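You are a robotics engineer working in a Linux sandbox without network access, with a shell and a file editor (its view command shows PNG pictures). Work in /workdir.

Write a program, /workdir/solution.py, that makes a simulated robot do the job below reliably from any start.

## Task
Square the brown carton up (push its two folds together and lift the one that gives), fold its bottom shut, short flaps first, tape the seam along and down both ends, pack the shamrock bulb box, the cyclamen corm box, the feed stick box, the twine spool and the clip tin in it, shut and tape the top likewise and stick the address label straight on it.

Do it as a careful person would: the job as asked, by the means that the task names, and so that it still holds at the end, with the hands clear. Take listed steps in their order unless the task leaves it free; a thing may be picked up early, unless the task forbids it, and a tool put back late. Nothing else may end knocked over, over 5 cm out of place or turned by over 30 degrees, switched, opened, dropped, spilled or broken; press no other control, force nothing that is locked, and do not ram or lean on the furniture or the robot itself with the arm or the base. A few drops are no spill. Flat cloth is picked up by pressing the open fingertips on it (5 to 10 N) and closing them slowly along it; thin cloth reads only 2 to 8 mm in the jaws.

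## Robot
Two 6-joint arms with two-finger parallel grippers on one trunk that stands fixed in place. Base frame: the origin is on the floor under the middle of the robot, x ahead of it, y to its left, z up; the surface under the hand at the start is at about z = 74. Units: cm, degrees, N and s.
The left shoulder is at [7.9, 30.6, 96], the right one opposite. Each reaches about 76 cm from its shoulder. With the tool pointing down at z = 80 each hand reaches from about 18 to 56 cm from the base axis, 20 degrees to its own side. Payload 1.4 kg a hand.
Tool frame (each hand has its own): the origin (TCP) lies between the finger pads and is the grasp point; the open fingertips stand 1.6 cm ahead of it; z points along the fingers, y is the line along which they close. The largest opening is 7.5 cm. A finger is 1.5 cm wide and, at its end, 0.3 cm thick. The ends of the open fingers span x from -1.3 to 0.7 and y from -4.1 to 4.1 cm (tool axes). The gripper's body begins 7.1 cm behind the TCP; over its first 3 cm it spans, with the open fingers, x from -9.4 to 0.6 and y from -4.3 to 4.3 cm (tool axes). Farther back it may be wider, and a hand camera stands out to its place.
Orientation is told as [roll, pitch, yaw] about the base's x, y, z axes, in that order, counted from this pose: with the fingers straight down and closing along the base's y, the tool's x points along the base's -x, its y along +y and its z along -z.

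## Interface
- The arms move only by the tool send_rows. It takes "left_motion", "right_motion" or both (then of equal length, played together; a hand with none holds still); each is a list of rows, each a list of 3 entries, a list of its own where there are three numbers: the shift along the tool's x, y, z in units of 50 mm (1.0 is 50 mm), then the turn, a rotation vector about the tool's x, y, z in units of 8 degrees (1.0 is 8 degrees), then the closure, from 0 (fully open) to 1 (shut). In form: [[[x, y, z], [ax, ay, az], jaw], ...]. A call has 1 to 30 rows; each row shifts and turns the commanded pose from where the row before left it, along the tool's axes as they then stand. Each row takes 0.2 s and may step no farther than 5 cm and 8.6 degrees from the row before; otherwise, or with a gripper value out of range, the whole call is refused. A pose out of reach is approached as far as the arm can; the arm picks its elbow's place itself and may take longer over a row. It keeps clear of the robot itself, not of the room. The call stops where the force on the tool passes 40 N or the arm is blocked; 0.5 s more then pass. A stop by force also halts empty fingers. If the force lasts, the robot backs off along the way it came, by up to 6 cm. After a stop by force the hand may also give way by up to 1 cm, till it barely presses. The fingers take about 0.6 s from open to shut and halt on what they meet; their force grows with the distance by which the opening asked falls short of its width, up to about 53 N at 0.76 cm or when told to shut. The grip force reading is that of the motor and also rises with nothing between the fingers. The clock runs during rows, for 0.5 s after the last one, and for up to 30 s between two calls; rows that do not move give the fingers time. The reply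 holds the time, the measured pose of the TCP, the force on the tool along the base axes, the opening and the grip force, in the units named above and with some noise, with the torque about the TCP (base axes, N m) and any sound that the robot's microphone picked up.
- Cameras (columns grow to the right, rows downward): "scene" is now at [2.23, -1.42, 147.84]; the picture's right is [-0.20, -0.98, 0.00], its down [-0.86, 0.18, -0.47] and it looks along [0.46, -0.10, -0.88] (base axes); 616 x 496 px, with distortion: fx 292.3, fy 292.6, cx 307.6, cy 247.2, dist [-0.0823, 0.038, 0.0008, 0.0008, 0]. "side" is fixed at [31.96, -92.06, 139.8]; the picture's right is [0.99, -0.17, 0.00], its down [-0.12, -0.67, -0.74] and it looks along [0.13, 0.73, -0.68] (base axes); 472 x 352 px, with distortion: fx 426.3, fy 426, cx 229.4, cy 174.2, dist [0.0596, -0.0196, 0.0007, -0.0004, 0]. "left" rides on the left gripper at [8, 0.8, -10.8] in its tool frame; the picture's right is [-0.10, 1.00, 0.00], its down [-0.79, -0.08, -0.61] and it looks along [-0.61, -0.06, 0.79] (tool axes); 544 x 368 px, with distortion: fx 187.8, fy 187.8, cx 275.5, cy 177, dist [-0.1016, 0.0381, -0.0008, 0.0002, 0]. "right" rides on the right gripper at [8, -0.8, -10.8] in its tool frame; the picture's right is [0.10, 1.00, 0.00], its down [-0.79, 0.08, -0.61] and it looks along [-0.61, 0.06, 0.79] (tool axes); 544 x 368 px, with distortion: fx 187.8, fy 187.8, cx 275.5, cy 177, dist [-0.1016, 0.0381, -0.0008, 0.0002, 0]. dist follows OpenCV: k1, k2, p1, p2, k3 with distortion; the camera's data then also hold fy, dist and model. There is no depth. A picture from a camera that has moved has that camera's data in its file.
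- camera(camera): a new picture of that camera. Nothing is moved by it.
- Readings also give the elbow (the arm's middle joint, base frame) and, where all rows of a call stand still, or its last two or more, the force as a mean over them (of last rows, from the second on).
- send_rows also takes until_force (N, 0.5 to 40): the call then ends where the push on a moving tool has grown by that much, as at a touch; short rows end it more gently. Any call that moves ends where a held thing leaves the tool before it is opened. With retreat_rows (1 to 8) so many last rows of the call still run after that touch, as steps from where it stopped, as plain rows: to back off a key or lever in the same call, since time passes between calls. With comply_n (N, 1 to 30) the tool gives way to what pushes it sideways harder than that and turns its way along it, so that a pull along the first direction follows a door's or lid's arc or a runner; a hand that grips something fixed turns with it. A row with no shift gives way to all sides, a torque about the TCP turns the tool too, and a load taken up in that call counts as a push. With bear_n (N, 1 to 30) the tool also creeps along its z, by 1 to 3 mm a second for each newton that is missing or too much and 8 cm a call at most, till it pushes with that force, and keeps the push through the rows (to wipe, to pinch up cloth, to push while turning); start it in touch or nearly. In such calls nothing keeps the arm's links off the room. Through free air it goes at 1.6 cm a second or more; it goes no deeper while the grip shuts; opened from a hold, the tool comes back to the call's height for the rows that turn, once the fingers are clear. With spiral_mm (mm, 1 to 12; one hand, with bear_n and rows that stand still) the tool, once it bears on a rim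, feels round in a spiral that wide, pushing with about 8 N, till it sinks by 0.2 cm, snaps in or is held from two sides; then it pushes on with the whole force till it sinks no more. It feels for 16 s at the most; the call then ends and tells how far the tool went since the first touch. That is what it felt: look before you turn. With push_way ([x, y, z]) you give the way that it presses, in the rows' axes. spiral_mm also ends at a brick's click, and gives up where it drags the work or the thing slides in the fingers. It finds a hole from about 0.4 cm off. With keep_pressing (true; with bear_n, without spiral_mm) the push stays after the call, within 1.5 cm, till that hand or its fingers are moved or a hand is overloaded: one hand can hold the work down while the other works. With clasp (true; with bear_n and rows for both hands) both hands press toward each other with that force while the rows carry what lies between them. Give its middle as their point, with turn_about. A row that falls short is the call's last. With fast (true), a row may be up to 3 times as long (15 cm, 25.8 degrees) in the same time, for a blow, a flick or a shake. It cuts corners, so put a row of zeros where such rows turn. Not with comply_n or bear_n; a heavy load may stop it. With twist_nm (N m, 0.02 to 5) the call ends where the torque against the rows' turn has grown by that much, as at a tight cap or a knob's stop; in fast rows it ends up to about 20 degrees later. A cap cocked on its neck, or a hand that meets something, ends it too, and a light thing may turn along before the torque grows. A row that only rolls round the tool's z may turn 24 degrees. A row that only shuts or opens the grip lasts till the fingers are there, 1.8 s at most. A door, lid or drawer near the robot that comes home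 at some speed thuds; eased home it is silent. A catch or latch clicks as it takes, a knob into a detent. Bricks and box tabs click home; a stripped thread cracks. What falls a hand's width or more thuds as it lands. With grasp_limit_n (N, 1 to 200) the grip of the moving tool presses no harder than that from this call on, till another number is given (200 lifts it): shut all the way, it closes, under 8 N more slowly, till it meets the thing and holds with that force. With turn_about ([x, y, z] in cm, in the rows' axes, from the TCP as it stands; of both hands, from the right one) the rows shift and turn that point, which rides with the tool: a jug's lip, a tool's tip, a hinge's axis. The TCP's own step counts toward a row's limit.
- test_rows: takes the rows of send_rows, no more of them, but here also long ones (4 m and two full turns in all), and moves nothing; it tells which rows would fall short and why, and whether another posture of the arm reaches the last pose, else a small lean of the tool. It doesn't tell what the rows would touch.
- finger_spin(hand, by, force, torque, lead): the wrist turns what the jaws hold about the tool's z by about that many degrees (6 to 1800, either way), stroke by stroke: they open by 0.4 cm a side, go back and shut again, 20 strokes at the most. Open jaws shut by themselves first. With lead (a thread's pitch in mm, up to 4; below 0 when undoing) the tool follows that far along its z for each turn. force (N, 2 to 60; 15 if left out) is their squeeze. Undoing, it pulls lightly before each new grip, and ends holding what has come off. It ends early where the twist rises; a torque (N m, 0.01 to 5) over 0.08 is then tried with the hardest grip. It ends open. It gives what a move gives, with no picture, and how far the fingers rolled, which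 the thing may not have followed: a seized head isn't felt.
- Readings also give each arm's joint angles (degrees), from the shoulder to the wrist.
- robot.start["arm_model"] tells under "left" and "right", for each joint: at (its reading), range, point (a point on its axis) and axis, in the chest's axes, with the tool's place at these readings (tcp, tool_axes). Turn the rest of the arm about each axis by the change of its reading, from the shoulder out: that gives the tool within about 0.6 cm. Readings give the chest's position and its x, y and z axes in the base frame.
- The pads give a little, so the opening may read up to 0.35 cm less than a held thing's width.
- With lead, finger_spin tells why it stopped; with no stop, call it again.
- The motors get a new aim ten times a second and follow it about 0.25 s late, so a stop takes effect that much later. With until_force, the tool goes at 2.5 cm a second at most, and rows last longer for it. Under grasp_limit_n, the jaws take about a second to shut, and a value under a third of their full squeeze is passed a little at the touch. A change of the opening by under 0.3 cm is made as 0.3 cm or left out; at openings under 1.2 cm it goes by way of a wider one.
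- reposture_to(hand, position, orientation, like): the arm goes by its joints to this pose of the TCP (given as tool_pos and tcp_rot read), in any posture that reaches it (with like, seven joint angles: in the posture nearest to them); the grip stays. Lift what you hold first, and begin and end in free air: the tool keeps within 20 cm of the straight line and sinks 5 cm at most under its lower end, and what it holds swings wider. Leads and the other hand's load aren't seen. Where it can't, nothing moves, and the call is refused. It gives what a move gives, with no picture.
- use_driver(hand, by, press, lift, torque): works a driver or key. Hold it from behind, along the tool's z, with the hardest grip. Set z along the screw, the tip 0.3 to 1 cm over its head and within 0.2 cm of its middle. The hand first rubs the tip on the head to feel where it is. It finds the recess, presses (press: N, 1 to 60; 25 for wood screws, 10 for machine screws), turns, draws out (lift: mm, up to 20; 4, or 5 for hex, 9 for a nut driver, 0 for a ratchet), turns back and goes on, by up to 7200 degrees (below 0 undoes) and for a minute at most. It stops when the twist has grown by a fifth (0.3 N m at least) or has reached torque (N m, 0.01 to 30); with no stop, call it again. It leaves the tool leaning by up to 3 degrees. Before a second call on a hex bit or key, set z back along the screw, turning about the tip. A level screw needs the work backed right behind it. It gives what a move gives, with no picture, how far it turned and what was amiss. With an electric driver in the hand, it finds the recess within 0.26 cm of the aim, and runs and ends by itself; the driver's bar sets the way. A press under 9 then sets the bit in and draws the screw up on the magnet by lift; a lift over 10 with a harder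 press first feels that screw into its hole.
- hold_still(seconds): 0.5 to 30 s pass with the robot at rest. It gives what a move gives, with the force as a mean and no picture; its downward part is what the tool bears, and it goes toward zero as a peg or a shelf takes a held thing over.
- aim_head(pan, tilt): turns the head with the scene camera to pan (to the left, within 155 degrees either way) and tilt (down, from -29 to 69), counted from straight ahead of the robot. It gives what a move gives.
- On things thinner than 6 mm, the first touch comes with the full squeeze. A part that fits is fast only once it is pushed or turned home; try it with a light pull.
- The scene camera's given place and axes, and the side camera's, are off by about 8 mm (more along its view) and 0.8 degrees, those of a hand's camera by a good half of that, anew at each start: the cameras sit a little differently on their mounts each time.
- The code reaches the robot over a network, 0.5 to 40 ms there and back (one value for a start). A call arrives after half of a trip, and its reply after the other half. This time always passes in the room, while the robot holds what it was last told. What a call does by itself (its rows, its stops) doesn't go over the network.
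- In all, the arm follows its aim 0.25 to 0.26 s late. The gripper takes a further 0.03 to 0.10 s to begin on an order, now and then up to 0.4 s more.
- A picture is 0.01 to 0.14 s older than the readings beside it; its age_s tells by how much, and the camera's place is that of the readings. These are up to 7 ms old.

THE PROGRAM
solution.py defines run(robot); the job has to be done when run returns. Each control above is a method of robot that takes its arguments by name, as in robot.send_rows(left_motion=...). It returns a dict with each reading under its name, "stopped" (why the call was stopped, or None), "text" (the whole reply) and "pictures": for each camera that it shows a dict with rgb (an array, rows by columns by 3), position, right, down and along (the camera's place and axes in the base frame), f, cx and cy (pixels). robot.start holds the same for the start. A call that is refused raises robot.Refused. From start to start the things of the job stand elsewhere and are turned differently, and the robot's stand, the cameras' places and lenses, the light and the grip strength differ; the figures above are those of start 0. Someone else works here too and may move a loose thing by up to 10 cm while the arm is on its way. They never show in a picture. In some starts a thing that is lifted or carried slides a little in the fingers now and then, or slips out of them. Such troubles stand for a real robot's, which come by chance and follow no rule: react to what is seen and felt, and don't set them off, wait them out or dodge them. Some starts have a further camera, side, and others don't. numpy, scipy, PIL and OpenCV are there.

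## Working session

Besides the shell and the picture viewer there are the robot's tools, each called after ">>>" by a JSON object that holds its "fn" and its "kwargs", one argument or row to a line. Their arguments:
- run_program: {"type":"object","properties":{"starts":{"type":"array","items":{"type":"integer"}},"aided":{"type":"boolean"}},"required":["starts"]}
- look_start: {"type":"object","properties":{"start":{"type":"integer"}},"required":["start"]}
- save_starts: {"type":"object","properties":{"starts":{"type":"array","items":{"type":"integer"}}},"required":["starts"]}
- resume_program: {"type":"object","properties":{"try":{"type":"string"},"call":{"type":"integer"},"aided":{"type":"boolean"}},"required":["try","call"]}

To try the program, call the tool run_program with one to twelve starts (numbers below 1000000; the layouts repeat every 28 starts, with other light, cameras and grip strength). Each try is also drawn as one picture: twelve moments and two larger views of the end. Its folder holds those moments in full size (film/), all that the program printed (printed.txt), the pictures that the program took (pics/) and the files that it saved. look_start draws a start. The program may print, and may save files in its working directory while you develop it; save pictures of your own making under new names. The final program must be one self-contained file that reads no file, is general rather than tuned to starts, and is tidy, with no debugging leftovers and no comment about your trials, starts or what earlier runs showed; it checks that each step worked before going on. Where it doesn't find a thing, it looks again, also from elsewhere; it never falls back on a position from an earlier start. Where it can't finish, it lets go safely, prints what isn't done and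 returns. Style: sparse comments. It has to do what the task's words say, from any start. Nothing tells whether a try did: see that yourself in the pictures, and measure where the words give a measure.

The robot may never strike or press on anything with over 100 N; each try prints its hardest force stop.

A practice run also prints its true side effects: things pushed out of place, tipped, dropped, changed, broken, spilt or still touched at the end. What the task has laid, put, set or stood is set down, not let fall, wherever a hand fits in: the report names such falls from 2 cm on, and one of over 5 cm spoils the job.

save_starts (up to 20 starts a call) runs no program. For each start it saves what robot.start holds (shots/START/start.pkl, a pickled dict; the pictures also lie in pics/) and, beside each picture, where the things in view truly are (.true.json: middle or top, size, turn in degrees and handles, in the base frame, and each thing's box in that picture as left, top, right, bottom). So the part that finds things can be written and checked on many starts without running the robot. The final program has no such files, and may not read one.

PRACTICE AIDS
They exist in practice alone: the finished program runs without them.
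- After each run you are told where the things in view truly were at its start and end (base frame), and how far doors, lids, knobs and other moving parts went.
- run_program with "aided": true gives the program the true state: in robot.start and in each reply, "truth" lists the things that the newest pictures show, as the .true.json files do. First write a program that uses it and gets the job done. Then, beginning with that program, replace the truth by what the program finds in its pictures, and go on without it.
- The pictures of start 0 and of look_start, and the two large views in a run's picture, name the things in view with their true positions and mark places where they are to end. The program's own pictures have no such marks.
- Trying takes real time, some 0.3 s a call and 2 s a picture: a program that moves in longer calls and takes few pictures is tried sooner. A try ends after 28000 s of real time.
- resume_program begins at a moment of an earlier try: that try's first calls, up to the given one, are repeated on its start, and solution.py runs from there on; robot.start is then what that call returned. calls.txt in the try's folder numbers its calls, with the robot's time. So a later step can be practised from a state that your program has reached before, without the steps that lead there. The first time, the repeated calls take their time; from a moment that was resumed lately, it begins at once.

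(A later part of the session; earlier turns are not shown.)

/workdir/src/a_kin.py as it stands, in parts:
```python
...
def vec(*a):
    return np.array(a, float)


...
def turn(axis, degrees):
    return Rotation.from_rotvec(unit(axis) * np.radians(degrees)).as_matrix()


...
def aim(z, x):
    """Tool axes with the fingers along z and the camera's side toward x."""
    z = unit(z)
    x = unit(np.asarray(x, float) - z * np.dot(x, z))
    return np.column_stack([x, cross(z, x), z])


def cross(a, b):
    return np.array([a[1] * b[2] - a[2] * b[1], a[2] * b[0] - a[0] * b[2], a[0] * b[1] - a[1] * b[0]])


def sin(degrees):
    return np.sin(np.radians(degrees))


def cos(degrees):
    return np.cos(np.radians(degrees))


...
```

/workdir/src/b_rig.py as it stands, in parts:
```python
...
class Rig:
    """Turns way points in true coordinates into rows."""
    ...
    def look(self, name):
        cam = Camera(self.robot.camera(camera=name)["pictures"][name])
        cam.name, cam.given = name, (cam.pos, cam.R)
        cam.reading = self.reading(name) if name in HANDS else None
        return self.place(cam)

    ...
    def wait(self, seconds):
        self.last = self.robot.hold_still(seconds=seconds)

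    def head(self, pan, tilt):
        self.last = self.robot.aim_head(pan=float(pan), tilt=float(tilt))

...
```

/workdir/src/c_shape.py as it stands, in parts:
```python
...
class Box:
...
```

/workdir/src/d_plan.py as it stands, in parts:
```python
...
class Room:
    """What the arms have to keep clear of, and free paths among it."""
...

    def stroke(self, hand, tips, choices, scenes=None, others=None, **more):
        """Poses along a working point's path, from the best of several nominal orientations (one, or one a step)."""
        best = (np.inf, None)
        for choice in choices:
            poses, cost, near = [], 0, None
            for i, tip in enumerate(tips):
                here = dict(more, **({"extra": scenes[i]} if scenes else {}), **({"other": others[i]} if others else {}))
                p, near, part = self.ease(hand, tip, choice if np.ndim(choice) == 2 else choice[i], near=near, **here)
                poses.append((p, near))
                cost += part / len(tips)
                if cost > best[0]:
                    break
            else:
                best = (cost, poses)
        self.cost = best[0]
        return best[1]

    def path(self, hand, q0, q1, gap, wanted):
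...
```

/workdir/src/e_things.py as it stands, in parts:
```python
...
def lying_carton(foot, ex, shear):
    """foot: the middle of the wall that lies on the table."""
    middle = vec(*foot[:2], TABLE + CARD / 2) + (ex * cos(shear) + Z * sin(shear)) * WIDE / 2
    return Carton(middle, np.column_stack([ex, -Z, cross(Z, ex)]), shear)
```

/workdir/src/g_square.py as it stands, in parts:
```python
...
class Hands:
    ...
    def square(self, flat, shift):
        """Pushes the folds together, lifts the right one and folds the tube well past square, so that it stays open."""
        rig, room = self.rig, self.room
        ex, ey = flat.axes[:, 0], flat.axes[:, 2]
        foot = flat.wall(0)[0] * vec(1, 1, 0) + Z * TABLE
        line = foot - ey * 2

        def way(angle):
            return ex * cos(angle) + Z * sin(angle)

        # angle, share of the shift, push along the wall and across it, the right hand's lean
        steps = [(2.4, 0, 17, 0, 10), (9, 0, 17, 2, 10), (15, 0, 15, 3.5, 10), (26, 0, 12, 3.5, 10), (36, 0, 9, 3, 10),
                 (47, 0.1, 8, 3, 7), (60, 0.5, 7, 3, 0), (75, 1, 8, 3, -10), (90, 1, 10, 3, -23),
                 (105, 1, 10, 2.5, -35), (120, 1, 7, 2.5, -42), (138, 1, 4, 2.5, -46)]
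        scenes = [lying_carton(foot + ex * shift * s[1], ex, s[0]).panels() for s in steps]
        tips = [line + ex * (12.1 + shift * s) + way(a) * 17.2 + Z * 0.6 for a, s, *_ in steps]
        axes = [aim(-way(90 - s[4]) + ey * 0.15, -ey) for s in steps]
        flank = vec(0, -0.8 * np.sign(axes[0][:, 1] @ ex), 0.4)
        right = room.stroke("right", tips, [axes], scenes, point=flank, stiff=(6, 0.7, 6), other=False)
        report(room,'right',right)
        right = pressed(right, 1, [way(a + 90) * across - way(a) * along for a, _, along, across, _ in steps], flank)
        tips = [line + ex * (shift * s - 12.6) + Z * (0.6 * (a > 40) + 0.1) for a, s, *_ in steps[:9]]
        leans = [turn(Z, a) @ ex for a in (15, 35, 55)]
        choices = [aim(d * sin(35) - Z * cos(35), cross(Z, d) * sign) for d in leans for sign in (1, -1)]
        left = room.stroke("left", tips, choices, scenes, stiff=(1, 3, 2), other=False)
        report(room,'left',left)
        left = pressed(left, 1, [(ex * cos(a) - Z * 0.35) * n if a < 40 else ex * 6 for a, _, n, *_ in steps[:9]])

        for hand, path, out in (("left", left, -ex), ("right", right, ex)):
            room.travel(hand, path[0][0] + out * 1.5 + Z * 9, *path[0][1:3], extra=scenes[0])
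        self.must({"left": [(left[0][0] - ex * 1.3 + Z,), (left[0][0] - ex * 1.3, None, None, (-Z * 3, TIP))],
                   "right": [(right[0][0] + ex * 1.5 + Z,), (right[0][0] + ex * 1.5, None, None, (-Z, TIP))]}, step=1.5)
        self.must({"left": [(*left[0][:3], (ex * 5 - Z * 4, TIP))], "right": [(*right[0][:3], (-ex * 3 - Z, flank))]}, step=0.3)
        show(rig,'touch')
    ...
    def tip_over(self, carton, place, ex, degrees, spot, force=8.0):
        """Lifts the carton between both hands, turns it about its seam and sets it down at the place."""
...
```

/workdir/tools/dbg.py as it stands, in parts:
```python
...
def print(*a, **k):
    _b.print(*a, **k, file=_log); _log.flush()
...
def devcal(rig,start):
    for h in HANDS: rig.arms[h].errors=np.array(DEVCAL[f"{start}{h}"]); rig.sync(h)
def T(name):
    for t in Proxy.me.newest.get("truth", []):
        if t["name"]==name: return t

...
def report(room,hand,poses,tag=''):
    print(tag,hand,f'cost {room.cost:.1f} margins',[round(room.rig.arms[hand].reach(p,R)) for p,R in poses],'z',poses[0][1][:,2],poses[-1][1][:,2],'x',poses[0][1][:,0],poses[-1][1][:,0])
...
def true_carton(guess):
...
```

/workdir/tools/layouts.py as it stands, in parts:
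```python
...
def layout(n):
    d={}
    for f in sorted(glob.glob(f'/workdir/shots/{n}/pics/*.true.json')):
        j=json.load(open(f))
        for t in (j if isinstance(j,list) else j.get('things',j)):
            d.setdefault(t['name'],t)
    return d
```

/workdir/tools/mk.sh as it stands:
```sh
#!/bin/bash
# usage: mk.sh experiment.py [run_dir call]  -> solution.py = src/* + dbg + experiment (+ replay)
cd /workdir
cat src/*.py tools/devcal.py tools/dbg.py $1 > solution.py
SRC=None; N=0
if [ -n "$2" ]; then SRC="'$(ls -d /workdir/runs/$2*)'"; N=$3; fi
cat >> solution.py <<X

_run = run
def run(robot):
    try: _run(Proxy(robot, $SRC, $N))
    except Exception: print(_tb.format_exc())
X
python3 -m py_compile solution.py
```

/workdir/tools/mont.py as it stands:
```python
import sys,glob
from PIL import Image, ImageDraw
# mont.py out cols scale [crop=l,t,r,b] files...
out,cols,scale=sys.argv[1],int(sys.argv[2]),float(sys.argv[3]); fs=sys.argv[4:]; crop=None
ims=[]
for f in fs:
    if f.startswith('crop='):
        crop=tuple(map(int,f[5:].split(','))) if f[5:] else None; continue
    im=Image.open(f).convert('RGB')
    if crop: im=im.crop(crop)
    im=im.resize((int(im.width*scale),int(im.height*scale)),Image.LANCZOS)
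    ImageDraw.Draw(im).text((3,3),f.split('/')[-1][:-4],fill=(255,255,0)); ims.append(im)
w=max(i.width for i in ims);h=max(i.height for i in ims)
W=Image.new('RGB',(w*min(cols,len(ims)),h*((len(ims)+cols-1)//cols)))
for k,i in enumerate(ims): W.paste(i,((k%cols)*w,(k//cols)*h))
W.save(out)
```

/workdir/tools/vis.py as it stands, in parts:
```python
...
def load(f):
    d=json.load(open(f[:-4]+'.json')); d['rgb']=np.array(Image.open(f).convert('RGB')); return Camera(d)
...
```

```bash
cd /workdir && cat tools/dbg.py exp/e14.py exp/e15.py exp/e11.py tools/sc.sh tools/last.sh tools/devcal.py; ls runs | tail -5
```

```text
# ---- debugging helpers (development only)
import time as _time
np.set_printoptions(precision=2, suppress=True, linewidth=200)
_SKIP = ("_tool_pos","_tcp_rot","_ft_force","_torque","_opening","_gripper_force","_joint angles","_elbow","chest ","head pan","clock","joints allow","mean force","stops so far")
def extra(r):
    return " | ".join(l for l in r["text"].split("\n") if not any(s in l for s in _SKIP))
def show(rig, tag, hands=HANDS):
    r = rig.last
    for h in hands:
        p, R = rig.pose(h)
        print(f"#{Proxy.me.n} {tag} {h[0]} p{p.round(1)} e{(p-rig.goal[h][0]).round(1)} rpy{to_rpy(R).round(0)} er{rotvec(R@rig.goal[h][1].T).round(1)} F{rig.force(h).round(1)} m{margin(h,*rig.reading(h)):.0f} o{rig.opening(h)}")
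    e = extra(r)
    if e or r["stopped"]: print("     >>", r["stopped"], e[:400])
def truth(rig, key="carton", full=False):
    out=[]
    for t in Proxy.me.newest.get("truth", []):
        if key in t["name"]:
            n=t["name"].replace("brown carton","C")
            if full: print("   ", t)
            elif "now" in t: out.append(f"{n.replace(' bottom flap','-B').replace(' top flap','-T')}={t['now']:.0f}")
            else: out.append(f"{n}@{t.get('centre',t.get('top'))} y{t.get('yaw')} t{t.get('tilt')}")
    if out: print("     T:", "; ".join(out))
import builtins as _b
_log = open("log.txt", "w")
def print(*a, **k):
    _b.print(*a, **k, file=_log); _log.flush()
import pickle as _pk, traceback as _tb
class Proxy:
    """Records replies; on a resume, hands the recorded ones back first."""
    def __init__(self, robot, source=None, upto=0):
        self.robot, self.n, self.old, self.upto = robot, 0, [], upto
        self.out = open("rec.pkl", "wb")
        if source:
            with open(source + "/rec.pkl", "rb") as f:
                for _ in range(upto + 1): self.old.append(_pk.load(f))
            self.Refused = robot.Refused if robot else Exception
            self.start = self.unpack(self.old[0][2]); _pk.dump(self.old[0], self.out)
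        else:
            self.Refused = robot.Refused
            self.start = robot.start; _pk.dump(("start", {}, self.pack(robot.start)), self.out)
        Proxy.me = self; self.newest = self.start
    def pack(self, r):
        r = dict(r); r["pictures"] = {k: dict(v, rgb=cv2.imencode(".png", np.ascontiguousarray(v["rgb"]))[1]) for k, v in r.get("pictures", {}).items()}
        return r
    def unpack(self, r):
        r = dict(r); r["pictures"] = {k: dict(v, rgb=cv2.imdecode(v["rgb"], 1)) for k, v in r["pictures"].items()}
        return r
    def __getattr__(self, name):
        def call(**k):
            if self.n < self.upto:
                self.n += 1
                rec = self.old[self.n]
                if rec[0] != name: raise RuntimeError(f"replay differs at {self.n}: {rec[0]} vs {name}")
                for key in k:
                    if key.endswith("motion"):
                        a, b = ([r[0] + r[1] + [r[2]] for r in d.get(key, [])] for d in (k, rec[1]))
                        if np.shape(a) != np.shape(b) or np.abs(np.sum(a, 0) - np.sum(b, 0)).max() > 0.03: print("!! replay rows differ at", self.n)
                _pk.dump(rec, self.out)
                if self.n == self.upto: print("======== live from", self.n)
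                self.newest = self.unpack(rec[2]); return self.newest
            if self.robot is None: raise SystemExit("end of record")
            r = getattr(self.robot, name)(**k)
            self.n += 1
            _pk.dump((name, k, self.pack(r)), self.out); self.out.flush()
            self.newest = r
            return r
        return call

def devcal(rig,start):
    for h in HANDS: rig.arms[h].errors=np.array(DEVCAL[f"{start}{h}"]); rig.sync(h)
def T(name):
    for t in Proxy.me.newest.get("truth", []):
        if t["name"]==name: return t

CAM_AT=vec(8,0,-10.8); CAM_WAY=unit(vec(-.2,0,.98))
def observe(room,hand,eye,target):
    best=None
    for a in range(0,360,10):
        d=unit(target-eye); C=aim(d,turn(d,a)@np.cross(d,Z+vec(.01,0,0))); R=C@aim(CAM_WAY,X).T; p=eye-R@CAM_AT
        m=min(room.rig.arms[hand].reach(p,R),25,room.gap(hand,p,R)*4)
        if best is None or m>best[0]: best=(m,p,R)
    print('observe',best[0]); room.travel(hand,*best[1:])
def room4(rig):
    room=Room(rig)
    room.boxes['table']=Box((65,-15,70),np.eye(3),(70,120,8))
    room.boxes['feeder']=Box((61,14,77.8),np.eye(3),(15,12,7.6))
    room.boxes['poster']=Box((80,-20,90),np.eye(3),(16,50,34))
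    room.boxes['items']=Box((53,27,76),np.eye(3),(38,32,4))
    return room
def report(room,hand,poses,tag=''):
    print(tag,hand,f'cost {room.cost:.1f} margins',[round(room.rig.arms[hand].reach(p,R)) for p,R in poses],'z',poses[0][1][:,2],poses[-1][1][:,2],'x',poses[0][1][:,0],poses[-1][1][:,0])
def poses_of(poses,jaw=None,pushes=None,point=vec(0,0,1.6)):
    return [(p,R,jaw,None if pushes is None else (pushes[i],point)) for i,(p,R) in enumerate(poses)]
def true_carton(guess):
    obs=[];a=guess.shear;fl=guess.flaps.copy();W=('front','right','back','left')
    for t in Proxy.me.newest.get("truth", []):
        w=t['name'].split()
        if t['name']=='brown carton': obs.append((None,0,t['centre']))
        elif 'carton' in w and w[-1]=='wall':
            obs.append((None,W.index(w[2]),t['centre'])); a=180-t['now'] if w[2]=='back' else t['now']
        elif 'carton' in w and w[-1]=='flap':
            e=int(w[3]=='top'); fl[e,W.index(w[2])]=t['now']; obs.append((e,W.index(w[2]),t['pivot']))
    def make(x): return Carton(guess.middle+x[:3],from_rotvec(x[3:6])@guess.axes,a,fl)
    def f(x):
        c=make(x); return np.r_[np.concatenate([(c.wall(i)[0] if e is None else c.flap(e,i)[0])-p for e,i,p in obs]),x*.002]
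    r=least_squares(f,np.zeros(6)); c=make(r.x)
    print(f"     carton {c.middle.round(1)} moved{r.x[:3].round(1)} turned{r.x[3:].round(0)} shear {a:.0f} flaps {fl.round().astype(int).tolist()} ({len(obs)} parts, res {np.abs(r.fun).max():.1f})")
    return c
def heading(a): return vec(cos(a),sin(a),0)
def run(robot):
    rig=Rig(robot); devcal(rig,4); room=room4(rig); hands=Hands(rig,room)
    room.boxes['gun']=Box((53,-48,77),turn(Z,10),(26,13,6)); room.boxes['items']=Box((53,27,76),np.eye(3),(34,31,4))
    t=T('brown carton'); flat=lying_carton(t['centre'],heading(t['yaw']),2)
    rig.head(-10,52)
    c=hands.square(flat,8)
    rig.wait(2); rig.look('scene'); c=true_carton(c)
    c=hands.tip_over(c,(44,-14),heading(-82),-90,(-2.5,-1.5))
    rig.wait(2); rig.look('scene'); c=true_carton(c)
def heading(a): return vec(cos(a),sin(a),0)
def run(robot):
    rig=Rig(robot); devcal(rig,4); room=room4(rig); hands=Hands(rig,room)
    rig.head(-10,52)
    t=T('brown carton')
    def lean(d,a,back): 
        z=d*sin(a)-Z*cos(a); x=cross(Z,d); return aim(z,x*np.sign(x@back))
    first=True
    for name,H,ll,zr in [('open',16,'A',1.0),('open',16,'A',.7),('open',16,'A',1.25),('flat',16,'A',0),('flat',24,'A',0),('open',24,'A',.7),('open',16,'B',1.0),('flat',24,'B',0),('open',10,'A',1.0),('open',16,'C',1.0),('flat',24,'C',0)]:
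        ex=heading(t['yaw']); ey=cross(Z,ex); o=vec(*t['centre'][:2],74)-ey*3.5
        RL={'A':lean(ex*.6+ey*.8,33,-ey),'B':aim(ex*.3-Z+ey*.3,-ey-ex*.3),'C':aim(ex*.5-Z+ey*.6,-ey-ex)}[ll]
        cs=np.array([(x,y,1.6) for x in(-.6,.7) for y in(-.3,.3)]); pl=cs[np.argmax(cs@RL.T@ex)]; low=(cs@RL.T)[:,2].min()-(RL@pl)[2]
        if name=='open': RR=lean(-ex+ey*.3,35,-ey); pr=vec(0,-1.5*np.sign(RR[2,1]),1.6); jaw=.6; tip=o+ex*29.3+Z*zr
        else: RR=lean(-ex,10,-ey); pr=vec(0,-.65*np.sign(RR[:,1]@ex),.7); jaw=1; tip=o+ex*29.3+Z*1.35
        L=o-ex*12.1-Z*low-RL@pl; R=tip-RR@pr
        print('   gap',round(room.gap('left',L,RL,0,skip=('table','items')),1),'reach',round(rig.arms['right'].reach(R,RR,(-ex*H,pr))),round(-low,2))
        if first: rig.follow({'left':[(L-ex*1.3+Z*10,RL,1)],'right':[(R+ex*1.3+Z*10,RR,jaw)]}); first=False
        rig.follow({'left':[(L-ex*1.3+Z,RL,1),(L-ex*1.3,RL,1,(-Z*4,pl))],'right':[(R+ex*1.3+Z,RR,jaw),(R+ex*1.3,)]},step=1)
        for k in range(2):
            p,A=rig.pose('right'); dz=tip[2]-(p+A@pr)[2]; R=R+Z*dz; rig.move('right',R+ex*(1-.3*k))
        rig.follow({'left':[(L,None,None,(-Z*4+ex*4,pl))],'right':[(R,None,None,(-ex*2,pr))]},step=.3)
        p,A=rig.pose('right'); z0=(p+A@pr)[2]-74; p,A=rig.pose('left'); zl=(p+A@pl)[2]-74
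        rig.follow({'left':[(None,None,None,(-Z*6+ex*H*k/6,pl)) for k in range(2,7)],'right':[(None,None,None,(-ex*H*k/6,pr)) for k in range(2,7)]})
        p,A=rig.pose('right'); z1=(p+A@pr)[2]-74
        ok=rig.follow({'right':[(R+Z*3-ex*.3,None,None,(-ex*H+Z,pr))]},step=.4)
        p,A=rig.pose('right'); z2=(p+A@pr)[2]-74
        rig.look('scene'); w=T('brown carton left wall') or T('brown carton right wall')
        print(name,H,ll,zr,f'zl {zl:.2f} z {z0:.2f} {z1:.2f} {z2:.2f}','SHEAR',w['now'],ok,rig.force('left'),rig.force('right'))
        rig.follow({'left':[(None,None,None,(-Z*3+ex*3,pl)),(None,None,None,NO_PUSH),(L-ex*1.5+Z*2,)],'right':[(R,None,None,(-ex*3,pr)),(None,None,None,NO_PUSH),(R+ex*2+Z*2,)]},step=.5)
        if w['now']>4:
            top=o+ex*22+Z*1.3-RR@TIP
            rig.follow({'right':[(R+ex*2+Z*5,None,1),(top+Z*4,),(top,),(top,None,None,(-Z*8,TIP)),(),(),(top+Z*4,None,None,NO_PUSH),(R+ex*2+Z*5,)]},step=2)
        rig.look('scene'); c=true_carton(lying_carton(t['centre'],ex,2)); t=dict(centre=c.wall(0)[0],yaw=np.degrees(np.arctan2(c.axes[1,0],c.axes[0,0])))
        if abs(t['yaw']+90)>8 or t['centre'][1]>-4.5: break
ROLLER=vec(14.15,-5.05,0)
_a=np.radians(np.arange(0,360,30))
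GUN_POINTS=np.vstack([np.column_stack([3.9+5.25*np.cos(_a),1+5.25*np.sin(_a),z+0*_a]) for z in(-2.9,2.9)]+[[(15.3,-5,z),(14.15,-6.2,z),(13.2,-2.4,z),(-15.3,-1.65,z/2)] for z in(-2.9,2.9)])
def gun_pose(T,th,roller):
    a=np.radians(th); gx=-Z*np.cos(a)+T*np.sin(a); gz=np.cross(Z,T); G=np.column_stack([gx,np.cross(gz,gx),gz])
    return roller-G@ROLLER,G
STD=(vec(-6.4,-1.65,.1),rpy(0,-45,0)); FLIP=(vec(-6.4,-1.65,-.3),turn(Y,-15)@rpy(0,0,180))
def run(robot):
    rig=Rig(robot); devcal(rig,4); room=room4(rig); h='right'; arm=rig.arms[h]
    rig.head(-25,52)
    def tool(g,G,grip): return g+G@grip[0],G@grip[1]
    def take(g,G,grip):
        p,R=tool(g,G,grip)
        room.boxes['gun']=Box(g+G@vec(6,0,0),G,(19,12.5,5.8))
        room.travel(h,p+Z*8-R[:,2]*2,R,.25); rig.move(h,p,R,step=1.5); rig.move(h,jaw=1); show(rig,'took',[h]); del room.boxes['gun']
        room.held[h]=(GUN_POINTS-grip[0])@grip[1]
        arm.loads['gun']=(-Z*4.2,(vec(1,-.5,0)-grip[0])@grip[1])
        rig.move(h,p+Z*5,step=1); show(rig,'lift',[h]); rig.look('scene'); truth(rig,'gun')
    g,G=vec(50.4,-49.1,76.9),turn(Z,10)
    take(g,G,STD)
    G=turn(Z,-112); g=vec(43,-44,76.9)-G@STD[0]*vec(1,1,0); p,R=tool(g,G,STD)
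    room.travel(h,p+Z*4,R); rig.move(h,p,step=1); del arm.loads['gun']; rig.move(h,p,step=1); show(rig,'set',[h])
    rig.move(h,jaw=.25); rig.move(h,p+Z*8,step=2); room.held[h]=np.zeros((0,3)); rig.look('scene'); truth(rig,'gun'); print(g)
    take(g,G,FLIP)
    T=Y
    def at(y,z,th): return tool(*gun_pose(T,th,vec(49.5,y,z)),FLIP)
    room.travel(h,*at(-32,82,-10)); show(rig,'over',[h]); rig.head(-10,52); rig.look('scene'); truth(rig,'gun',True)
    observe(room,'left',vec(31,-2,86),vec(49,-22,78))
    def pics(tag): rig.wait(.5); show(rig,tag,[h]); rig.look('left'); truth(rig,'gun'); truth(rig,'carton inside')
    PT=(ROLLER-FLIP[0])@FLIP[1]
    rig.move(h,*at(-32,77,-10),step=1); pics('near')
    rig.move(h,*at(-32,76.6,-10),push=(-Z*8,PT),step=.3); pics('press')
    rig.move(h,*at(-24,76.6,-10),step=.7); pics('roll')
    rig.move(h,*at(-14,76.6,-10),step=.7); pics('roll')
    for th in(20,35,48,56):
        rig.move(h,*at(-14,76.6,th),spin=3); pics(f'th{th}')
    rig.move(h,*at(-13,82,56),push=NO_PUSH,step=1); pics('up')
    print([t['name'] for t in Proxy.me.newest['truth']])
#!/bin/bash
# sc.sh cols scale crop [cam] [last n]
cd /workdir; R=$(ls -d runs/* | tail -1)/pics; python3 tools/mont.py v/a.png $1 $2 crop=$3 $(ls $R/*${4:-scene}.png | grep -v /000_ | tail -${5:-99})
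#!/bin/bash
cd /workdir; d=$(ls -d runs/* | tail -1); echo $d; awk '/======== live/{n=NR} {a[NR]=$0} END{for(i=n+1;i<=NR;i++)print a[i]}' $d/log.txt | sed 's/C [a-z]*-[BT]=-\?0\(; \|$\)//g; s/C inside@[^;]*;//; s/C back wall=[0-9]*;\?//'
DEVCAL={'0left': [0.74, -0.14, -0.08, 0.13, -1.18, 4.66, -0.1, -0.38, -0.66, 0.1, -0.16, 0.04, 0.49, 0.04, -0.48], '0right': [-0.24, -0.09, -0.05, 3.21, 1.09, 4.21, 1.4, -0.38, -0.34, -0.04, -0.31, 0.0, 0.4, 0.1, -0.29], '4left': [-1.22, -0.39, 0.07, 1.1, 3.86, -0.97, 0.28, -0.12, -0.31, -0.18, -0.82, -0.04, -0.33, 0.07, -0.45], '4right': [-0.16, -0.09, -0.21, -0.3, 0.35, 1.21, -0.42, -0.2, -0.02, -0.04, -0.39, -0.05, 0.31, 0.21, -0.36], '12left': [-0.15, 0.29, 0.38, 1.8, 0.25, -2.92, 0.84, 0.2, -0.23, 0.31, -0.22, 0.02, -0.13, -0.16, 0.46], '12right': [-0.46, 0.0, -0.1, -2.02, 1.99, -1.82, -0.99, -0.22, 0.06, -0.08, -0.42, 0.06, 0.33, -0.37, -0.92]}
029_start4
030_start4
031_start4
032_start4
033_start4
```

View /workdir/start0/pics/000_scene.png

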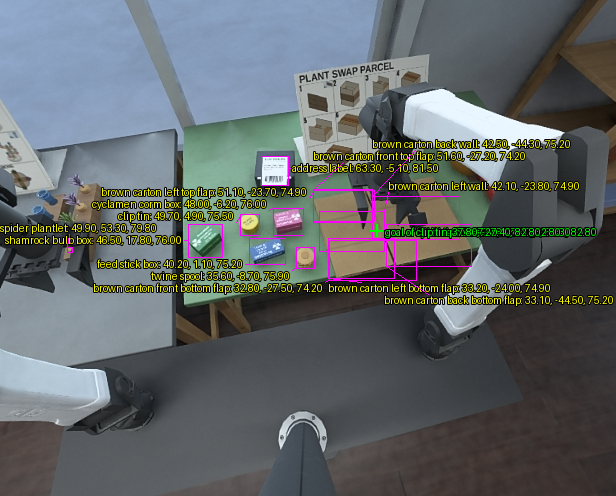

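```bash
cd /workdir && grep -v "^ *gap\|carton \[" runs/032*/log.txt | cut -c1-150; echo; grep -v "^ *gap\|carton \[" runs/031*/log.txt | cut -c1-150; echo; cat runs/033*/log.txt | cut -c1-220; cat tools/layouts.py; python3 - <<E
import json
for t in json.load(open('shots/4/pics/000_scene.true.json')) if True else []:
    print(t)
E
```

```text
open 16 A 1.0 zl 0.06 z 1.41 2.28 5.12 SHEAR 2.0 True [0.5 0.5 0.6] [ 1.5 -0.8 -1.4]
open 16 A 0.7 zl 0.31 z 1.12 1.25 2.27 SHEAR 5.0 True [-3.7 14.6  7.2] [  2.2 -15.3  -0.4]
open 16 A 1.25 zl 0.05 z 0.91 1.35 4.61 SHEAR 13.1 True [-4.7 18.5 10.4] [ -2.5 -10.2   1.5]
flat 16 A 0 zl 0.05 z 1.14 1.24 4.11 SHEAR 11.7 True [-1.1 13.4  8.9] [ -0.2 -13.    0.6]
flat 24 A 0 zl 0.07 z 1.17 1.27 4.63 SHEAR 13.3 True [-1.6 22.   7.7] [ -2.2 -20.2   0.4]
open 24 A 0.7 zl 0.03 z 0.37 2.46 8.39 SHEAR 2.0 False [0.4 0.  1.1] [-0.2 -0.5 -0.1]
open 16 B 1.0 zl 2.64 z 1.21 2.29 3.15 SHEAR 2.0 True [-1.2  2.3  2.5] [0.7 3.1 5.6]
flat 24 B 0 zl 4.56 z 6.64 8.05 8.13 SHEAR 2.0 False [ 0.2 -0.6  0.4] [ 2.6  0.2 -1. ]
open 10 A 1.0 zl 5.05 z 0.62 0.38 2.48 SHEAR 2.0 True [-1.4  1.5  8. ] [ 8.3 -3.9 -0.4]
open 16 C 1.0 zl 1.63 z 0.80 0.73 2.17 SHEAR 2.0 True [-3.   3.8  7.1] [ 5.4 -9.  -2.8]
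flat 24 C 0 zl 2.10 z 3.87 2.43 2.15 SHEAR 2.0 False [-0.2  0.5  1.2] [ 0.2 -4.1  6.6]

open 16 33 1.0 zl 4.62 z 1.41 1.69 4.92 shear 2.0 False [-2.1  0.7  0.2] [-0.9  1.   0.7]
   rest 2.0 [50.0, -4.5, 74.2] -92.0
open 16 33 0.7 zl 3.99 z 0.50 2.28 2.15 shear 2.0 False [0.8 0.1 0.4] [-0.5 -1.1  0. ]
   rest 2.0 [49.6, -3.3, 75.1] -94.0
open 16 33 1.3 zl 4.05 z 1.83 2.80 6.64 shear 2.0 False [2.8 0.3 0.2] [ 0.4  0.1 -0.7]
   rest 2.0 [50.3, -8.1, 75.8] -98.0
flat 16 33 0 zl 5.30 z 6.67 9.30 8.08 shear 2.0 True [-1.1  0.7  0.9] [-0.2  0.9  1.3]
   rest 2.0 [51.5, -3.1, 74.2] -103.0
flat 26 33 0 zl 4.17 z 1.67 2.88 5.55 shear 2.0 True [-0.7 -0.6  1.9] [ -2.9 -10.4  -1.7]
   rest 2.0 [51.9, 3.5, 74.2] -106.0
open 26 33 0.4 zl 2.16 z 0.89 5.79 9.12 shear 2.0 True [1.7 0.3 0.3] [ 1.  -0.7  1. ]
   rest 2.0 [52.2, 6.3, 74.2] -111.0
flat 26 12 0 zl 1.01 z 1.77 7.83 10.65 shear 2.0 True [ 1.8 -0.8 -0.2] [ 0.9 -0.2 -1.1]
   rest 2.0 [53.3, 9.3, 74.2] -122.0
open 16 12 1.0 zl 1.01 z 1.64 6.10 9.71 shear 2.0 True [-5.2  1.6  5.4] [ 0.2  0.6 -2.6]
   rest 2.0 [53.1, 9.3, 74.2] -124.0
open 10 33 1.0 zl 2.22 z 1.71 4.99 7.82 shear 2.0 True [ 7.6  5.7 13.2] [ 0.7  0.3 -1.3]
   rest 2.0 [53.1, 9.3, 74.2] -124.0
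flat 20 50 0 zl 2.63 z 3.58 7.87 11.88 shear 2.0 True [-1.3 -0.1  0.1] [ 0.7 -0.1  0. ]
   rest 2.0 [53.1, 9.3, 74.2] -124.0

 right cost 0.2 margins [54, 49, 45, 40, 36, 32, 27, 23, 17, 15, 15, 15] z [ 0.18  0.1  -0.98] [ 0.39 -0.66 -0.64] x [-0.98  0.04 -0.18] [-0.92 -0.28 -0.27]
 left cost 4.0 margins [16, 16, 16, 16, 16, 16, 16, 14, 14] z [ 0.2  -0.25 -0.95] [ 0.36 -0.72 -0.59] x [ 0.71  0.7  -0.03] [ 0.87  0.5  -0.07]
#5 touch l p[46.5  5.7 75.6] e[-0.7 -0.8  0. ] rpy[  19.   -4. -137.] er[-1.5  1.2 -0.9] F[-2.   4.4  3.3] m16 o0.0
#5 touch r p[ 47.5 -36.1  75.7] e[0.1 0.5 0.1] rpy[  7. -10.  -2.] er[ 0.9 -0.   0.4] F[-1.1 -2.1  2. ] m53 o0.0
#7 36 l p[46.6  6.  75.7] e[-0.5 -0.5  0.1] rpy[  19.   -3. -137.] er[-1.  1. -1.] F[-0.7  7.2  4.6] m15 o0.0
#7 36 r p[ 47.8 -34.5  84.2] e[ 0.3 -1.1 -0.7] rpy[  8. -10.  -1.] er[-2.3 -0.7  0.2] F[ -0.4 -10.9   1.6] m38 o0.0
     carton [ 49.7 -14.4  78.8] moved[0.2 0.8 4.4] turned[-12.   0.   1.] shear 2 flaps [[0, 0, 0, 0], [0, 0, 0, 0]] (9 parts, res 0.3)
Traceback (most recent call last):
  File "solution.py", line 770, in run
    try: _run(Proxy(robot, None, 0))
         ~~~~^^^^^^^^^^^^^^^^^^^^^^^
  File "solution.py", line 763, in run
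    c=hands.square(flat,8)
  File "solution.py", line 593, in square
    if c.shear<15: raise Failed('plank')
                   ^^^^^^^^^^^^^^^^^^^^^
<run_path>.Failed: plank

import json,glob,numpy as np
def layout(n):
    d={}
    for f in sorted(glob.glob(f'/workdir/shots/{n}/pics/*.true.json')):
        j=json.load(open(f))
        for t in (j if isinstance(j,list) else j.get('things',j)):
            d.setdefault(t['name'],t)
    return d
time_s
things
```

```bash
cd /workdir && python3 - <<E
import sys; sys.path.insert(0,'tools')
from layouts import layout
for k,t in layout(4).items(): print({a:b for a,b in t.items() if a not in('box',)})
E
```

```text
{'name': 'brown carton', 'centre': [49.5, -6.5, 74.2], 'size': [24.0, 10.1, 0.4], 'yaw': -90.0, 'tilt': 0, 'foot_top_z': [74.0, 74.3]}
{'name': 'shamrock bulb box', 'centre': [50.2, 33.1, 76.0], 'size': [7.5, 4.8, 4.0], 'yaw': 86.0, 'tilt': 0, 'foot_top_z': [74.0, 78.0]}
{'name': 'brown carton inside', 'top': [45.0, -6.5, 82.8], 'size': [22.8, 15.8], 'yaw': -90.0}
{'name': 'cyclamen corm box', 'centre': [58.4, 27.0, 76.0], 'size': [7.5, 4.8, 4.0], 'yaw': 121.0, 'tilt': 0, 'foot_top_z': [74.0, 78.0]}
{'name': 'feed stick box', 'centre': [41.2, 25.3, 75.2], 'size': [9.0, 4.2, 2.4], 'yaw': 130.0, 'tilt': 0, 'foot_top_z': [74.0, 76.4]}
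{'name': 'twine spool', 'centre': [69.4, 27.5, 75.9], 'size': [4.8, 4.8, 3.8], 'yaw': 145.0, 'tilt': 0, 'foot_top_z': [74.0, 77.8]}
{'name': 'clip tin', 'centre': [39.6, 13.8, 75.5], 'size': [5.4, 5.4, 3.0], 'yaw': -174.0, 'tilt': 0, 'foot_top_z': [74.0, 77.0]}
{'name': 'address label', 'centre': [59.0, 14.0, 81.5], 'size': [7.6, 11.4, 0.0], 'yaw': -90.0, 'tilt': 0, 'foot_top_z': [81.4, 81.6]}
{'name': 'brown carton front bottom flap', 'centre': [40.1, -6.5, 74.2], 'handles': [[36.6, -2.6, 74.2]], 'moves': 'turns', 'axis': [0.0, 1.0, 0.0], 'pivot': [44.4, -6.5, 74.2], 'now': 0.0, 'shut_open': [90.0, 0.0]}
{'name': 'brown carton left bottom flap', 'centre': [40.5, -3.0, 74.9], 'handles': [[37.0, -5.7, 75.0]], 'moves': 'turns', 'axis': [0.0, -1.0, 0.03], 'pivot': [44.8, -3.0, 74.9], 'now': 0.0, 'shut_open': [90.0, 0.0]}
{'name': 'brown carton back bottom flap', 'centre': [40.1, -23.5, 75.2], 'handles': [[36.6, -27.4, 75.2]], 'moves': 'turns', 'axis': [0.0, -1.0, 0.0], 'pivot': [44.4, -23.5, 75.2], 'now': 0.0, 'shut_open': [90.0, 0.0]}
{'name': 'brown carton left wall', 'centre': [49.5, -3.0, 74.9], 'moves': 'turns', 'axis': [-1.0, 0.0, 0.0], 'pivot': [49.5, -11.5, 75.0], 'now': 2.0, 'shut_open': [90.0, 0.0]}
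{'name': 'brown carton right bottom flap', 'centre': [40.5, -27.0, 74.5], 'handles': [[37.0, -24.3, 74.4]], 'moves': 'turns', 'axis': [0.0, 1.0, -0.03], 'pivot': [44.8, -27.0, 74.5], 'now': -0.0, 'shut_open': [90.0, 0.0]}
{'name': 'brown carton back wall', 'centre': [49.5, -23.5, 75.2], 'moves': 'turns', 'axis': [-1.0, 0.0, 0.0], 'pivot': [49.5, -35.5, 75.0], 'now': 178.0, 'shut_open': [90.0, 0.0]}
{'name': 'spider plantlet', 'centre': [49.9, 73.3, 79.8], 'size': [4.5, 4.8, 10.3], 'yaw': 90.0, 'tilt': 0, 'foot_top_z': [74.7, 85.0]}
{'name': 'brown carton right wall', 'centre': [49.5, -27.0, 74.5], 'moves': 'turns', 'axis': [-1.0, 0.0, 0.0], 'pivot': [49.5, -18.5, 74.3], 'now': 2.0, 'shut_open': [90.0, 0.0]}
```

```bash
cd /workdir && python3 - <<'E'
import re
s=open('src/d_plan.py').read()
s=s.replace("def stroke(self, hand, tips, choices, scenes=None, others=None, **more):","def stroke(self, hand, tips, choices, scenes=None, others=None, after=None, **more):")
s=s.replace("poses, cost, near = [], 0, None","poses, cost, near = [], 0, after")
open('src/d_plan.py','w').write(s)
s=open('src/g_square.py').read()
a=s.index("        leans = [turn(Z, a) @ ex"); b=s.index("        report(room,'left',left)")
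s=s[:a]+'''        leans = [(turn(Z, a) @ ex, sign) for a, sign in ((0, 1), (0, -1), (25, -1), (50, -1), (65, -1))]
        choices = [aim(d * sin(33) - Z * cos(33), cross(Z, d) * sign) for d, sign in leans]
        left = room.stroke("left", tips[:3], choices, scenes, stiff=(20, 20, 20), wanted=1.5, other=False)
        report(room,'left',left)
        left += room.stroke("left", tips[3:], [left[-1][1]], scenes[3:], after=left[-1][1], other=False)
'''+s[b:]
s=s.replace("line = foot - ey * 2","line = foot - ey * 3")
open('src/g_square.py','w').write(s)
s=open('tools/dbg.py').read()
s+='''
TABLES={0:(30,-95),4:(30,-75),12:(35,-90)}
def room_true(rig,start):
    room=Room(rig); x,y=TABLES[start]; tr={t['name']:t for t in rig.robot.start['truth']}
    room.boxes['table']=Box((x+35,y+60,70),np.eye(3),(70,120,8))
    room.boxes['poster']=Box((x+50,y+55,90),np.eye(3),(16,60,34))
    for k,t in tr.items():
        if k.endswith(('box','spool','tin')): room.boxes['item '+k]=Box(t['centre'],turn(Z,t['yaw']),t['size'])
    t=tr['address label']; A=turn(Z,t['yaw']); room.boxes['feeder']=Box(vec(*t['centre'][:2],77.8)+A[:,1]*2,A,(12,15,7.6))
    return room
'''
open('tools/dbg.py','w').write(s)
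E
cat > exp/e14.py <<'E'
def heading(a): return vec(cos(a),sin(a),0)
def run(robot):
    rig=Rig(robot); devcal(rig,4); room=room_true(rig,4); hands=Hands(rig,room)
    room.boxes['gun']=Box((53,-48,77),turn(Z,10),(26,13,6))
    t=T('brown carton'); flat=lying_carton(t['centre'],heading(t['yaw']),2)
    rig.head(-10,52)
    c=hands.square(flat,8)
    rig.wait(2); rig.look('scene'); c=true_carton(c)
    c=hands.tip_over(c,(44,-14),heading(-82),-90,(-2.5,-1.5))
    rig.wait(2); rig.look('scene'); c=true_carton(c)
E
tools/mk.sh exp/e14.py
```

```text
(no output)
```

>>> {"fn": "run_program", "kwargs": {
  "starts": [4],
  "aided": true
}}

```text
start 4: the program ran to its end; ended at 80 s after 33 calls; force stops 0; side effects: none; picture: runs/034_start4/film.png
truly, at the start (base frame, cm): brown carton middle [49.5, -6.5, 74.2], turned -90.0 degrees; shamrock bulb box middle [50.2, 33.1, 76.0], turned 86.0 degrees; brown carton inside top [45.0, -6.5, 82.8], turned -90.0 degrees; cyclamen corm box middle [58.4, 27.0, 76.0], turned 121.0 degrees; feed stick box middle [41.2, 25.3, 75.2], turned 130.0 degrees; twine spool middle [69.4, 27.5, 75.9], turned 145.0 degrees; clip tin middle [39.6, 13.8, 75.5], turned -174.0 degrees; address label middle [59.0, 14.0, 81.5], turned -90.0 degrees; brown carton front bottom flap middle [40.1, -6.5, 74.2], turned to 0.0 degrees (shut 90.0, open 0.0); brown carton left bottom flap middle [40.5, -3.0, 74.9], turned to 0.0 degrees (shut 90.0, open 0.0); brown carton back bottom flap middle [40.1, -23.5, 75.2], turned to 0.0 degrees (shut 90.0, open 0.0); brown carton left wall middle [49.5, -3.0, 74.9], turned to 2.0 degrees (shut 90.0, open 0.0); brown carton right bottom flap middle [40.5, -27.0, 74.5], turned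 to -0.0 degrees (shut 90.0, open 0.0); brown carton back wall middle [49.5, -23.5, 75.2], turned to 178.0 degrees (shut 90.0, open 0.0); spider plantlet middle [49.9, 73.3, 79.8], turned 90.0 degrees; brown carton right wall middle [49.5, -27.0, 74.5], turned to 2.0 degrees (shut 90.0, open 0.0)
truly, at the end (base frame, cm): brown carton middle [35.2, -14.8, 87.6], turned -78.0 degrees; shamrock bulb box middle [50.2, 33.1, 76.0], turned 86.0 degrees; brown carton inside top [43.7, -13.0, 92.1], turned -78.0 degrees; cyclamen corm box middle [58.4, 27.0, 76.0], turned 121.0 degrees; feed stick box middle [41.2, 25.3, 75.2], turned 130.0 degrees; twine spool middle [69.4, 27.5, 75.9], turned 145.0 degrees; clip tin middle [39.6, 13.8, 75.5], turned -174.0 degrees; address label middle [59.0, 14.0, 81.5], turned -90.0 degrees; brown carton right wall middle [46.4, -25.7, 87.6], turned to 84.4 degrees (shut 90.0, open 0.0); brown carton left wall middle [41.3, -1.9, 87.6], turned to 84.4 degrees (shut 90.0, open 0.0); brown carton right bottom flap middle [46.4, -25.7, 96.6], turned to -0.0 degrees (shut 90.0, open 0.0); brown carton left bottom flap middle [41.3, -2.0, 96.6], turned to 1.2 degrees (shut 90.0, open 0.0); brown carton right top flap middle [46.4, -25.7, 78.7], turned to -0.0 degrees (shut 90.0, open 0.0); brown carton left top flap middle [41.3, -1.9, 78.7], turned to 0.0 degrees (shut 90.0, open 0.0); brown carton back wall middle [52.4, -12.7, 87.6], turned to 95.6 degrees (shut 90.0, open 0.0); brown carton back bottom flap middle [52.4, -12.7, 97.0], turned to 0.0 degrees (shut 90.0, open 0.0)
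truly, parts that move: brown carton front bottom flap turns from 90 (shut) to 0 (open) degrees: 0 at the start, 0 to 0 on the way, 0 at the end; brown carton left bottom flap turns from 90 (shut) to 0 (open) degrees: 0 at the start, 0 to 6.6 on the way, 1.2 at the end; brown carton back bottom flap turns from 90 (shut) to 0 (open) degrees: 0 at the start, 0 to 0 on the way, 0 at the end; brown carton left wall turns from 90 (shut) to 0 (open) degrees: 2 at the start, 2 to 88.5 on the way, 84.4 at the end; brown carton right bottom flap turns from 90 (shut) to 0 (open) degrees: -0 at the start, -0 to -0 on the way, -0 at the end; brown carton back wall turns from 90 (shut) to 0 (open) degrees: 178 at the start, 45 to 178 on the way, 95.6 at the end; brown carton right wall turns from 90 (shut) to 0 (open) degrees: 2 at the start, 2 to 135 on the way, 84.4 at the end; brown carton left top flap turns from 90 (shut) to 0 (open) degrees: 0 at the start, 0 to 0 on the way, 0 at the end
```

```bash
cd /workdir && tools/last.sh | cut -c1-220; tools/sc.sh 3 1 180,130,500,370
```

```text
runs/034_start4
 right cost 0.2 margins [61, 55, 50, 44, 39, 34, 30, 26, 19, 15, 15, 15] z [ 0.24  0.1  -0.96] [ 0.39 -0.66 -0.65] x [-0.97  0.04 -0.24] [-0.92 -0.28 -0.27]
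 left cost 0.7 margins [45, 45, 45] z [ 0.41 -0.35 -0.84] [ 0.41 -0.35 -0.84] x [-0.64 -0.77 -0.  ] [-0.64 -0.77 -0.  ]
 left cost 3.7 margins [45, 45, 45, 44, 43, 43, 40, 35, 35] z [ 0.41 -0.35 -0.84] [ 0.41 -0.29 -0.86] x [-0.64 -0.77 -0.  ] [-0.62 -0.78 -0.04]
#5 touch l p[44.7  6.1 75.2] e[-1.1 -0.6 -0.2] rpy[-32.   1.  48.] er[-0.6  1.6 -1.7] F[-2.8  4.2  4.9] m45 o0.0
#5 touch r p[ 46.4 -36.2  75.7] e[-0.   0.5  0.1] rpy[  7. -14.  -2.] er[0.9 0.3 0.3] F[-2.  -1.3  2. ] m61 o0.0
#7 36 l p[45.1  6.1 75.4] e[-0.8 -0.4 -0.1] rpy[-26.  -1.  50.] er[-1.3  1.7 -1.2] F[-0.2  8.5  2.9] m43 o0.0
#7 36 r p[ 46.3 -33.1  84.5] e[-0.1  0.3 -0.5] rpy[ 11. -10.  -1.] er[0.4 0.5 0.5] F[-2.4 -7.5  1.9] m39 o0.0
     carton [ 49.5 -13.5  79. ] moved[-0.   1.7  4.5] turned[0. 0. 1.] shear 33 flaps [[0, 0, 0, 0], [0, 0, 0, 0]] (9 parts, res 0.2)
#9 90 l p[45.4 -0.8 75.6] e[-0.4  0.6 -0.5] rpy[-29.  -2.  51.] er[ 1.   1.  -0.3] F[-1.   7.8  1.2] m35 o0.0
#9 90 r p[ 46.4 -27.7  92.2] e[-0.1 -0.5 -0.2] rpy[-23.  -8.   4.] er[-0.6  0.4  0. ] F[ 0.5 -4.6  8.1] m19 o0.0
     carton [ 49.7 -14.5  82.9] moved[ 0.2 -1.   3.9] turned[ 0. -0. -0.] shear 83 flaps [[0, 0, 0, 7], [0, 0, 0, 0]] (9 parts, res 0.1)
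#13 over r p[ 45.9 -14.8  86.1] e[-0.5 -0.7 -0.8] rpy[-47. -13.  16.] er[-0.2  2.5 -0.9] F[-0.9 -2.2  2.1] m14 o0.0
     carton [49.7 -6.1 80.4] moved[-0.   8.4 -2.5] turned[-0.  0. -1.] shear 135 flaps [[0, 0, 0, 1], [0, 0, 0, 0]] (9 parts, res 0.2)
     carton [ 49.7 -12.8  82.9] moved[0.2 2.  0. ] turned[ 0. -0. -0.] shear 85 flaps [[0, 0, 0, 1], [0, 0, 0, 0]] (9 parts, res 0.1)
 left cost 2.2 margins [11, 11, 14, 25, 23, 23, 23, 23, 20] z [-0.   -1.   -0.04] [ 0.14 -0.99 -0.05] x [ 1. -0.  0.] [-0.01  0.05 -1.  ]
 right cost 0.0 margins [28, 28, 28, 27, 27, 27, 27, 27, 27] z [ 0.53  0.76 -0.38] [ 0.53  0.76 -0.38] x [-0.77  0.24 -0.6 ] [-0.77  0.24 -0.6 ]
#23 clasp l p[48.   0.9 85.9] e[-0.2 -0.2  0.4] rpy[ 88.   0. 179.] er[-0.4 -0.5 -0.5] F[0.5 8.2 0.5] m9 o7.48
#23 clasp r p[ 47.1 -26.1  85.8] e[-0.3  0.3 -0.1] rpy[ 63. -36. -17.] er[0.7 0.5 0.5] F[ 1.9 -8.8 -0.5] m27 o0.0
     carton [ 49.6 -12.4  82.9] moved[-0.1  0.4 -0. ] turned[-0.  0. -1.] shear 88 flaps [[0, 0, 0, 1], [0, 0, 0, 0]] (9 parts, res 0.1)
#25 half l p[45.8  0.4 93.7] e[-0.7 -0.1 -1.2] rpy[  83.  -47. -168.] er[ 0.5  2.2 -0.9] F[ 1.5  7.5 -1.6] m23 o7.48
#25 half r p[ 47.5 -26.7  94.9] e[-0.   0.2 -0.4] rpy[ 62. -37. -17.] er[-0.1  0.   0.5] F[ 1.8 -7.2 -1.5] m27 o0.0
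     carton [ 46.4 -13.1  90.6] moved[-0.5  0.4 -1.3] turned[-2.  3.  3.] shear 85 flaps [[0, 0, 0, 1], [0, 0, 0, 0]] (9 parts, res 0.1)
#27 turned l p[43.9 -0.2 91.4] e[-0.7 -0.3  0. ] rpy[  4. -87. -87.] er[-0.1 -0.1 -1.4] F[ 1.3  6.  -3.4] m22 o7.48
#27 turned r p[ 47.4 -27.   91.9] e[0.  0.1 0.1] rpy[ 62. -37. -17.] er[-0.5 -0.5  0.1] F[ 2.1 -7.2 -0.9] m27 o0.0
     carton [ 43.4 -13.8  89.2] moved[-0.6  0.2 -0.5] turned[2. 0. 3.] shear 85 flaps [[0, 0, 0, 1], [0, 0, 0, 0]] (9 parts, res 0.1)
     carton [ 43.8 -13.8  87.6] moved[-0.2  0.2 -0.1] turned[-0.  0.  4.] shear 84 flaps [[0, 0, 0, 1], [0, 0, 0, 0]] (9 parts, res 0.1)
```

View /workdir/v/a.png

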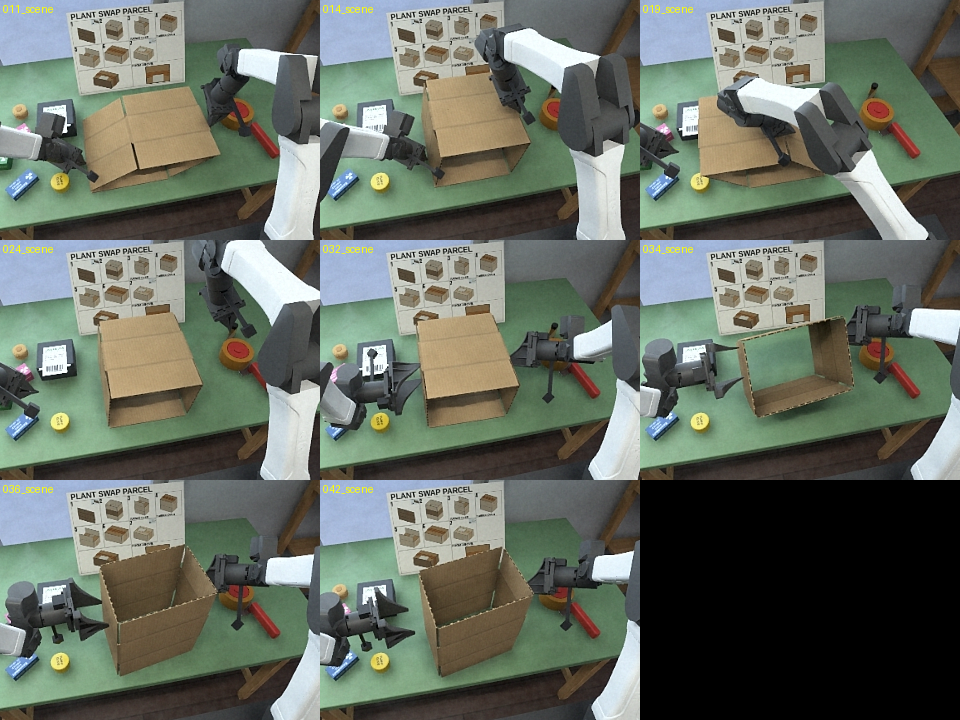

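```bash
cd /workdir
tail -3 runs/034*/calls.txt
```

```text
31 77.4 s send_rows
32 79.9 s hold_still
33 79.9 s camera
```

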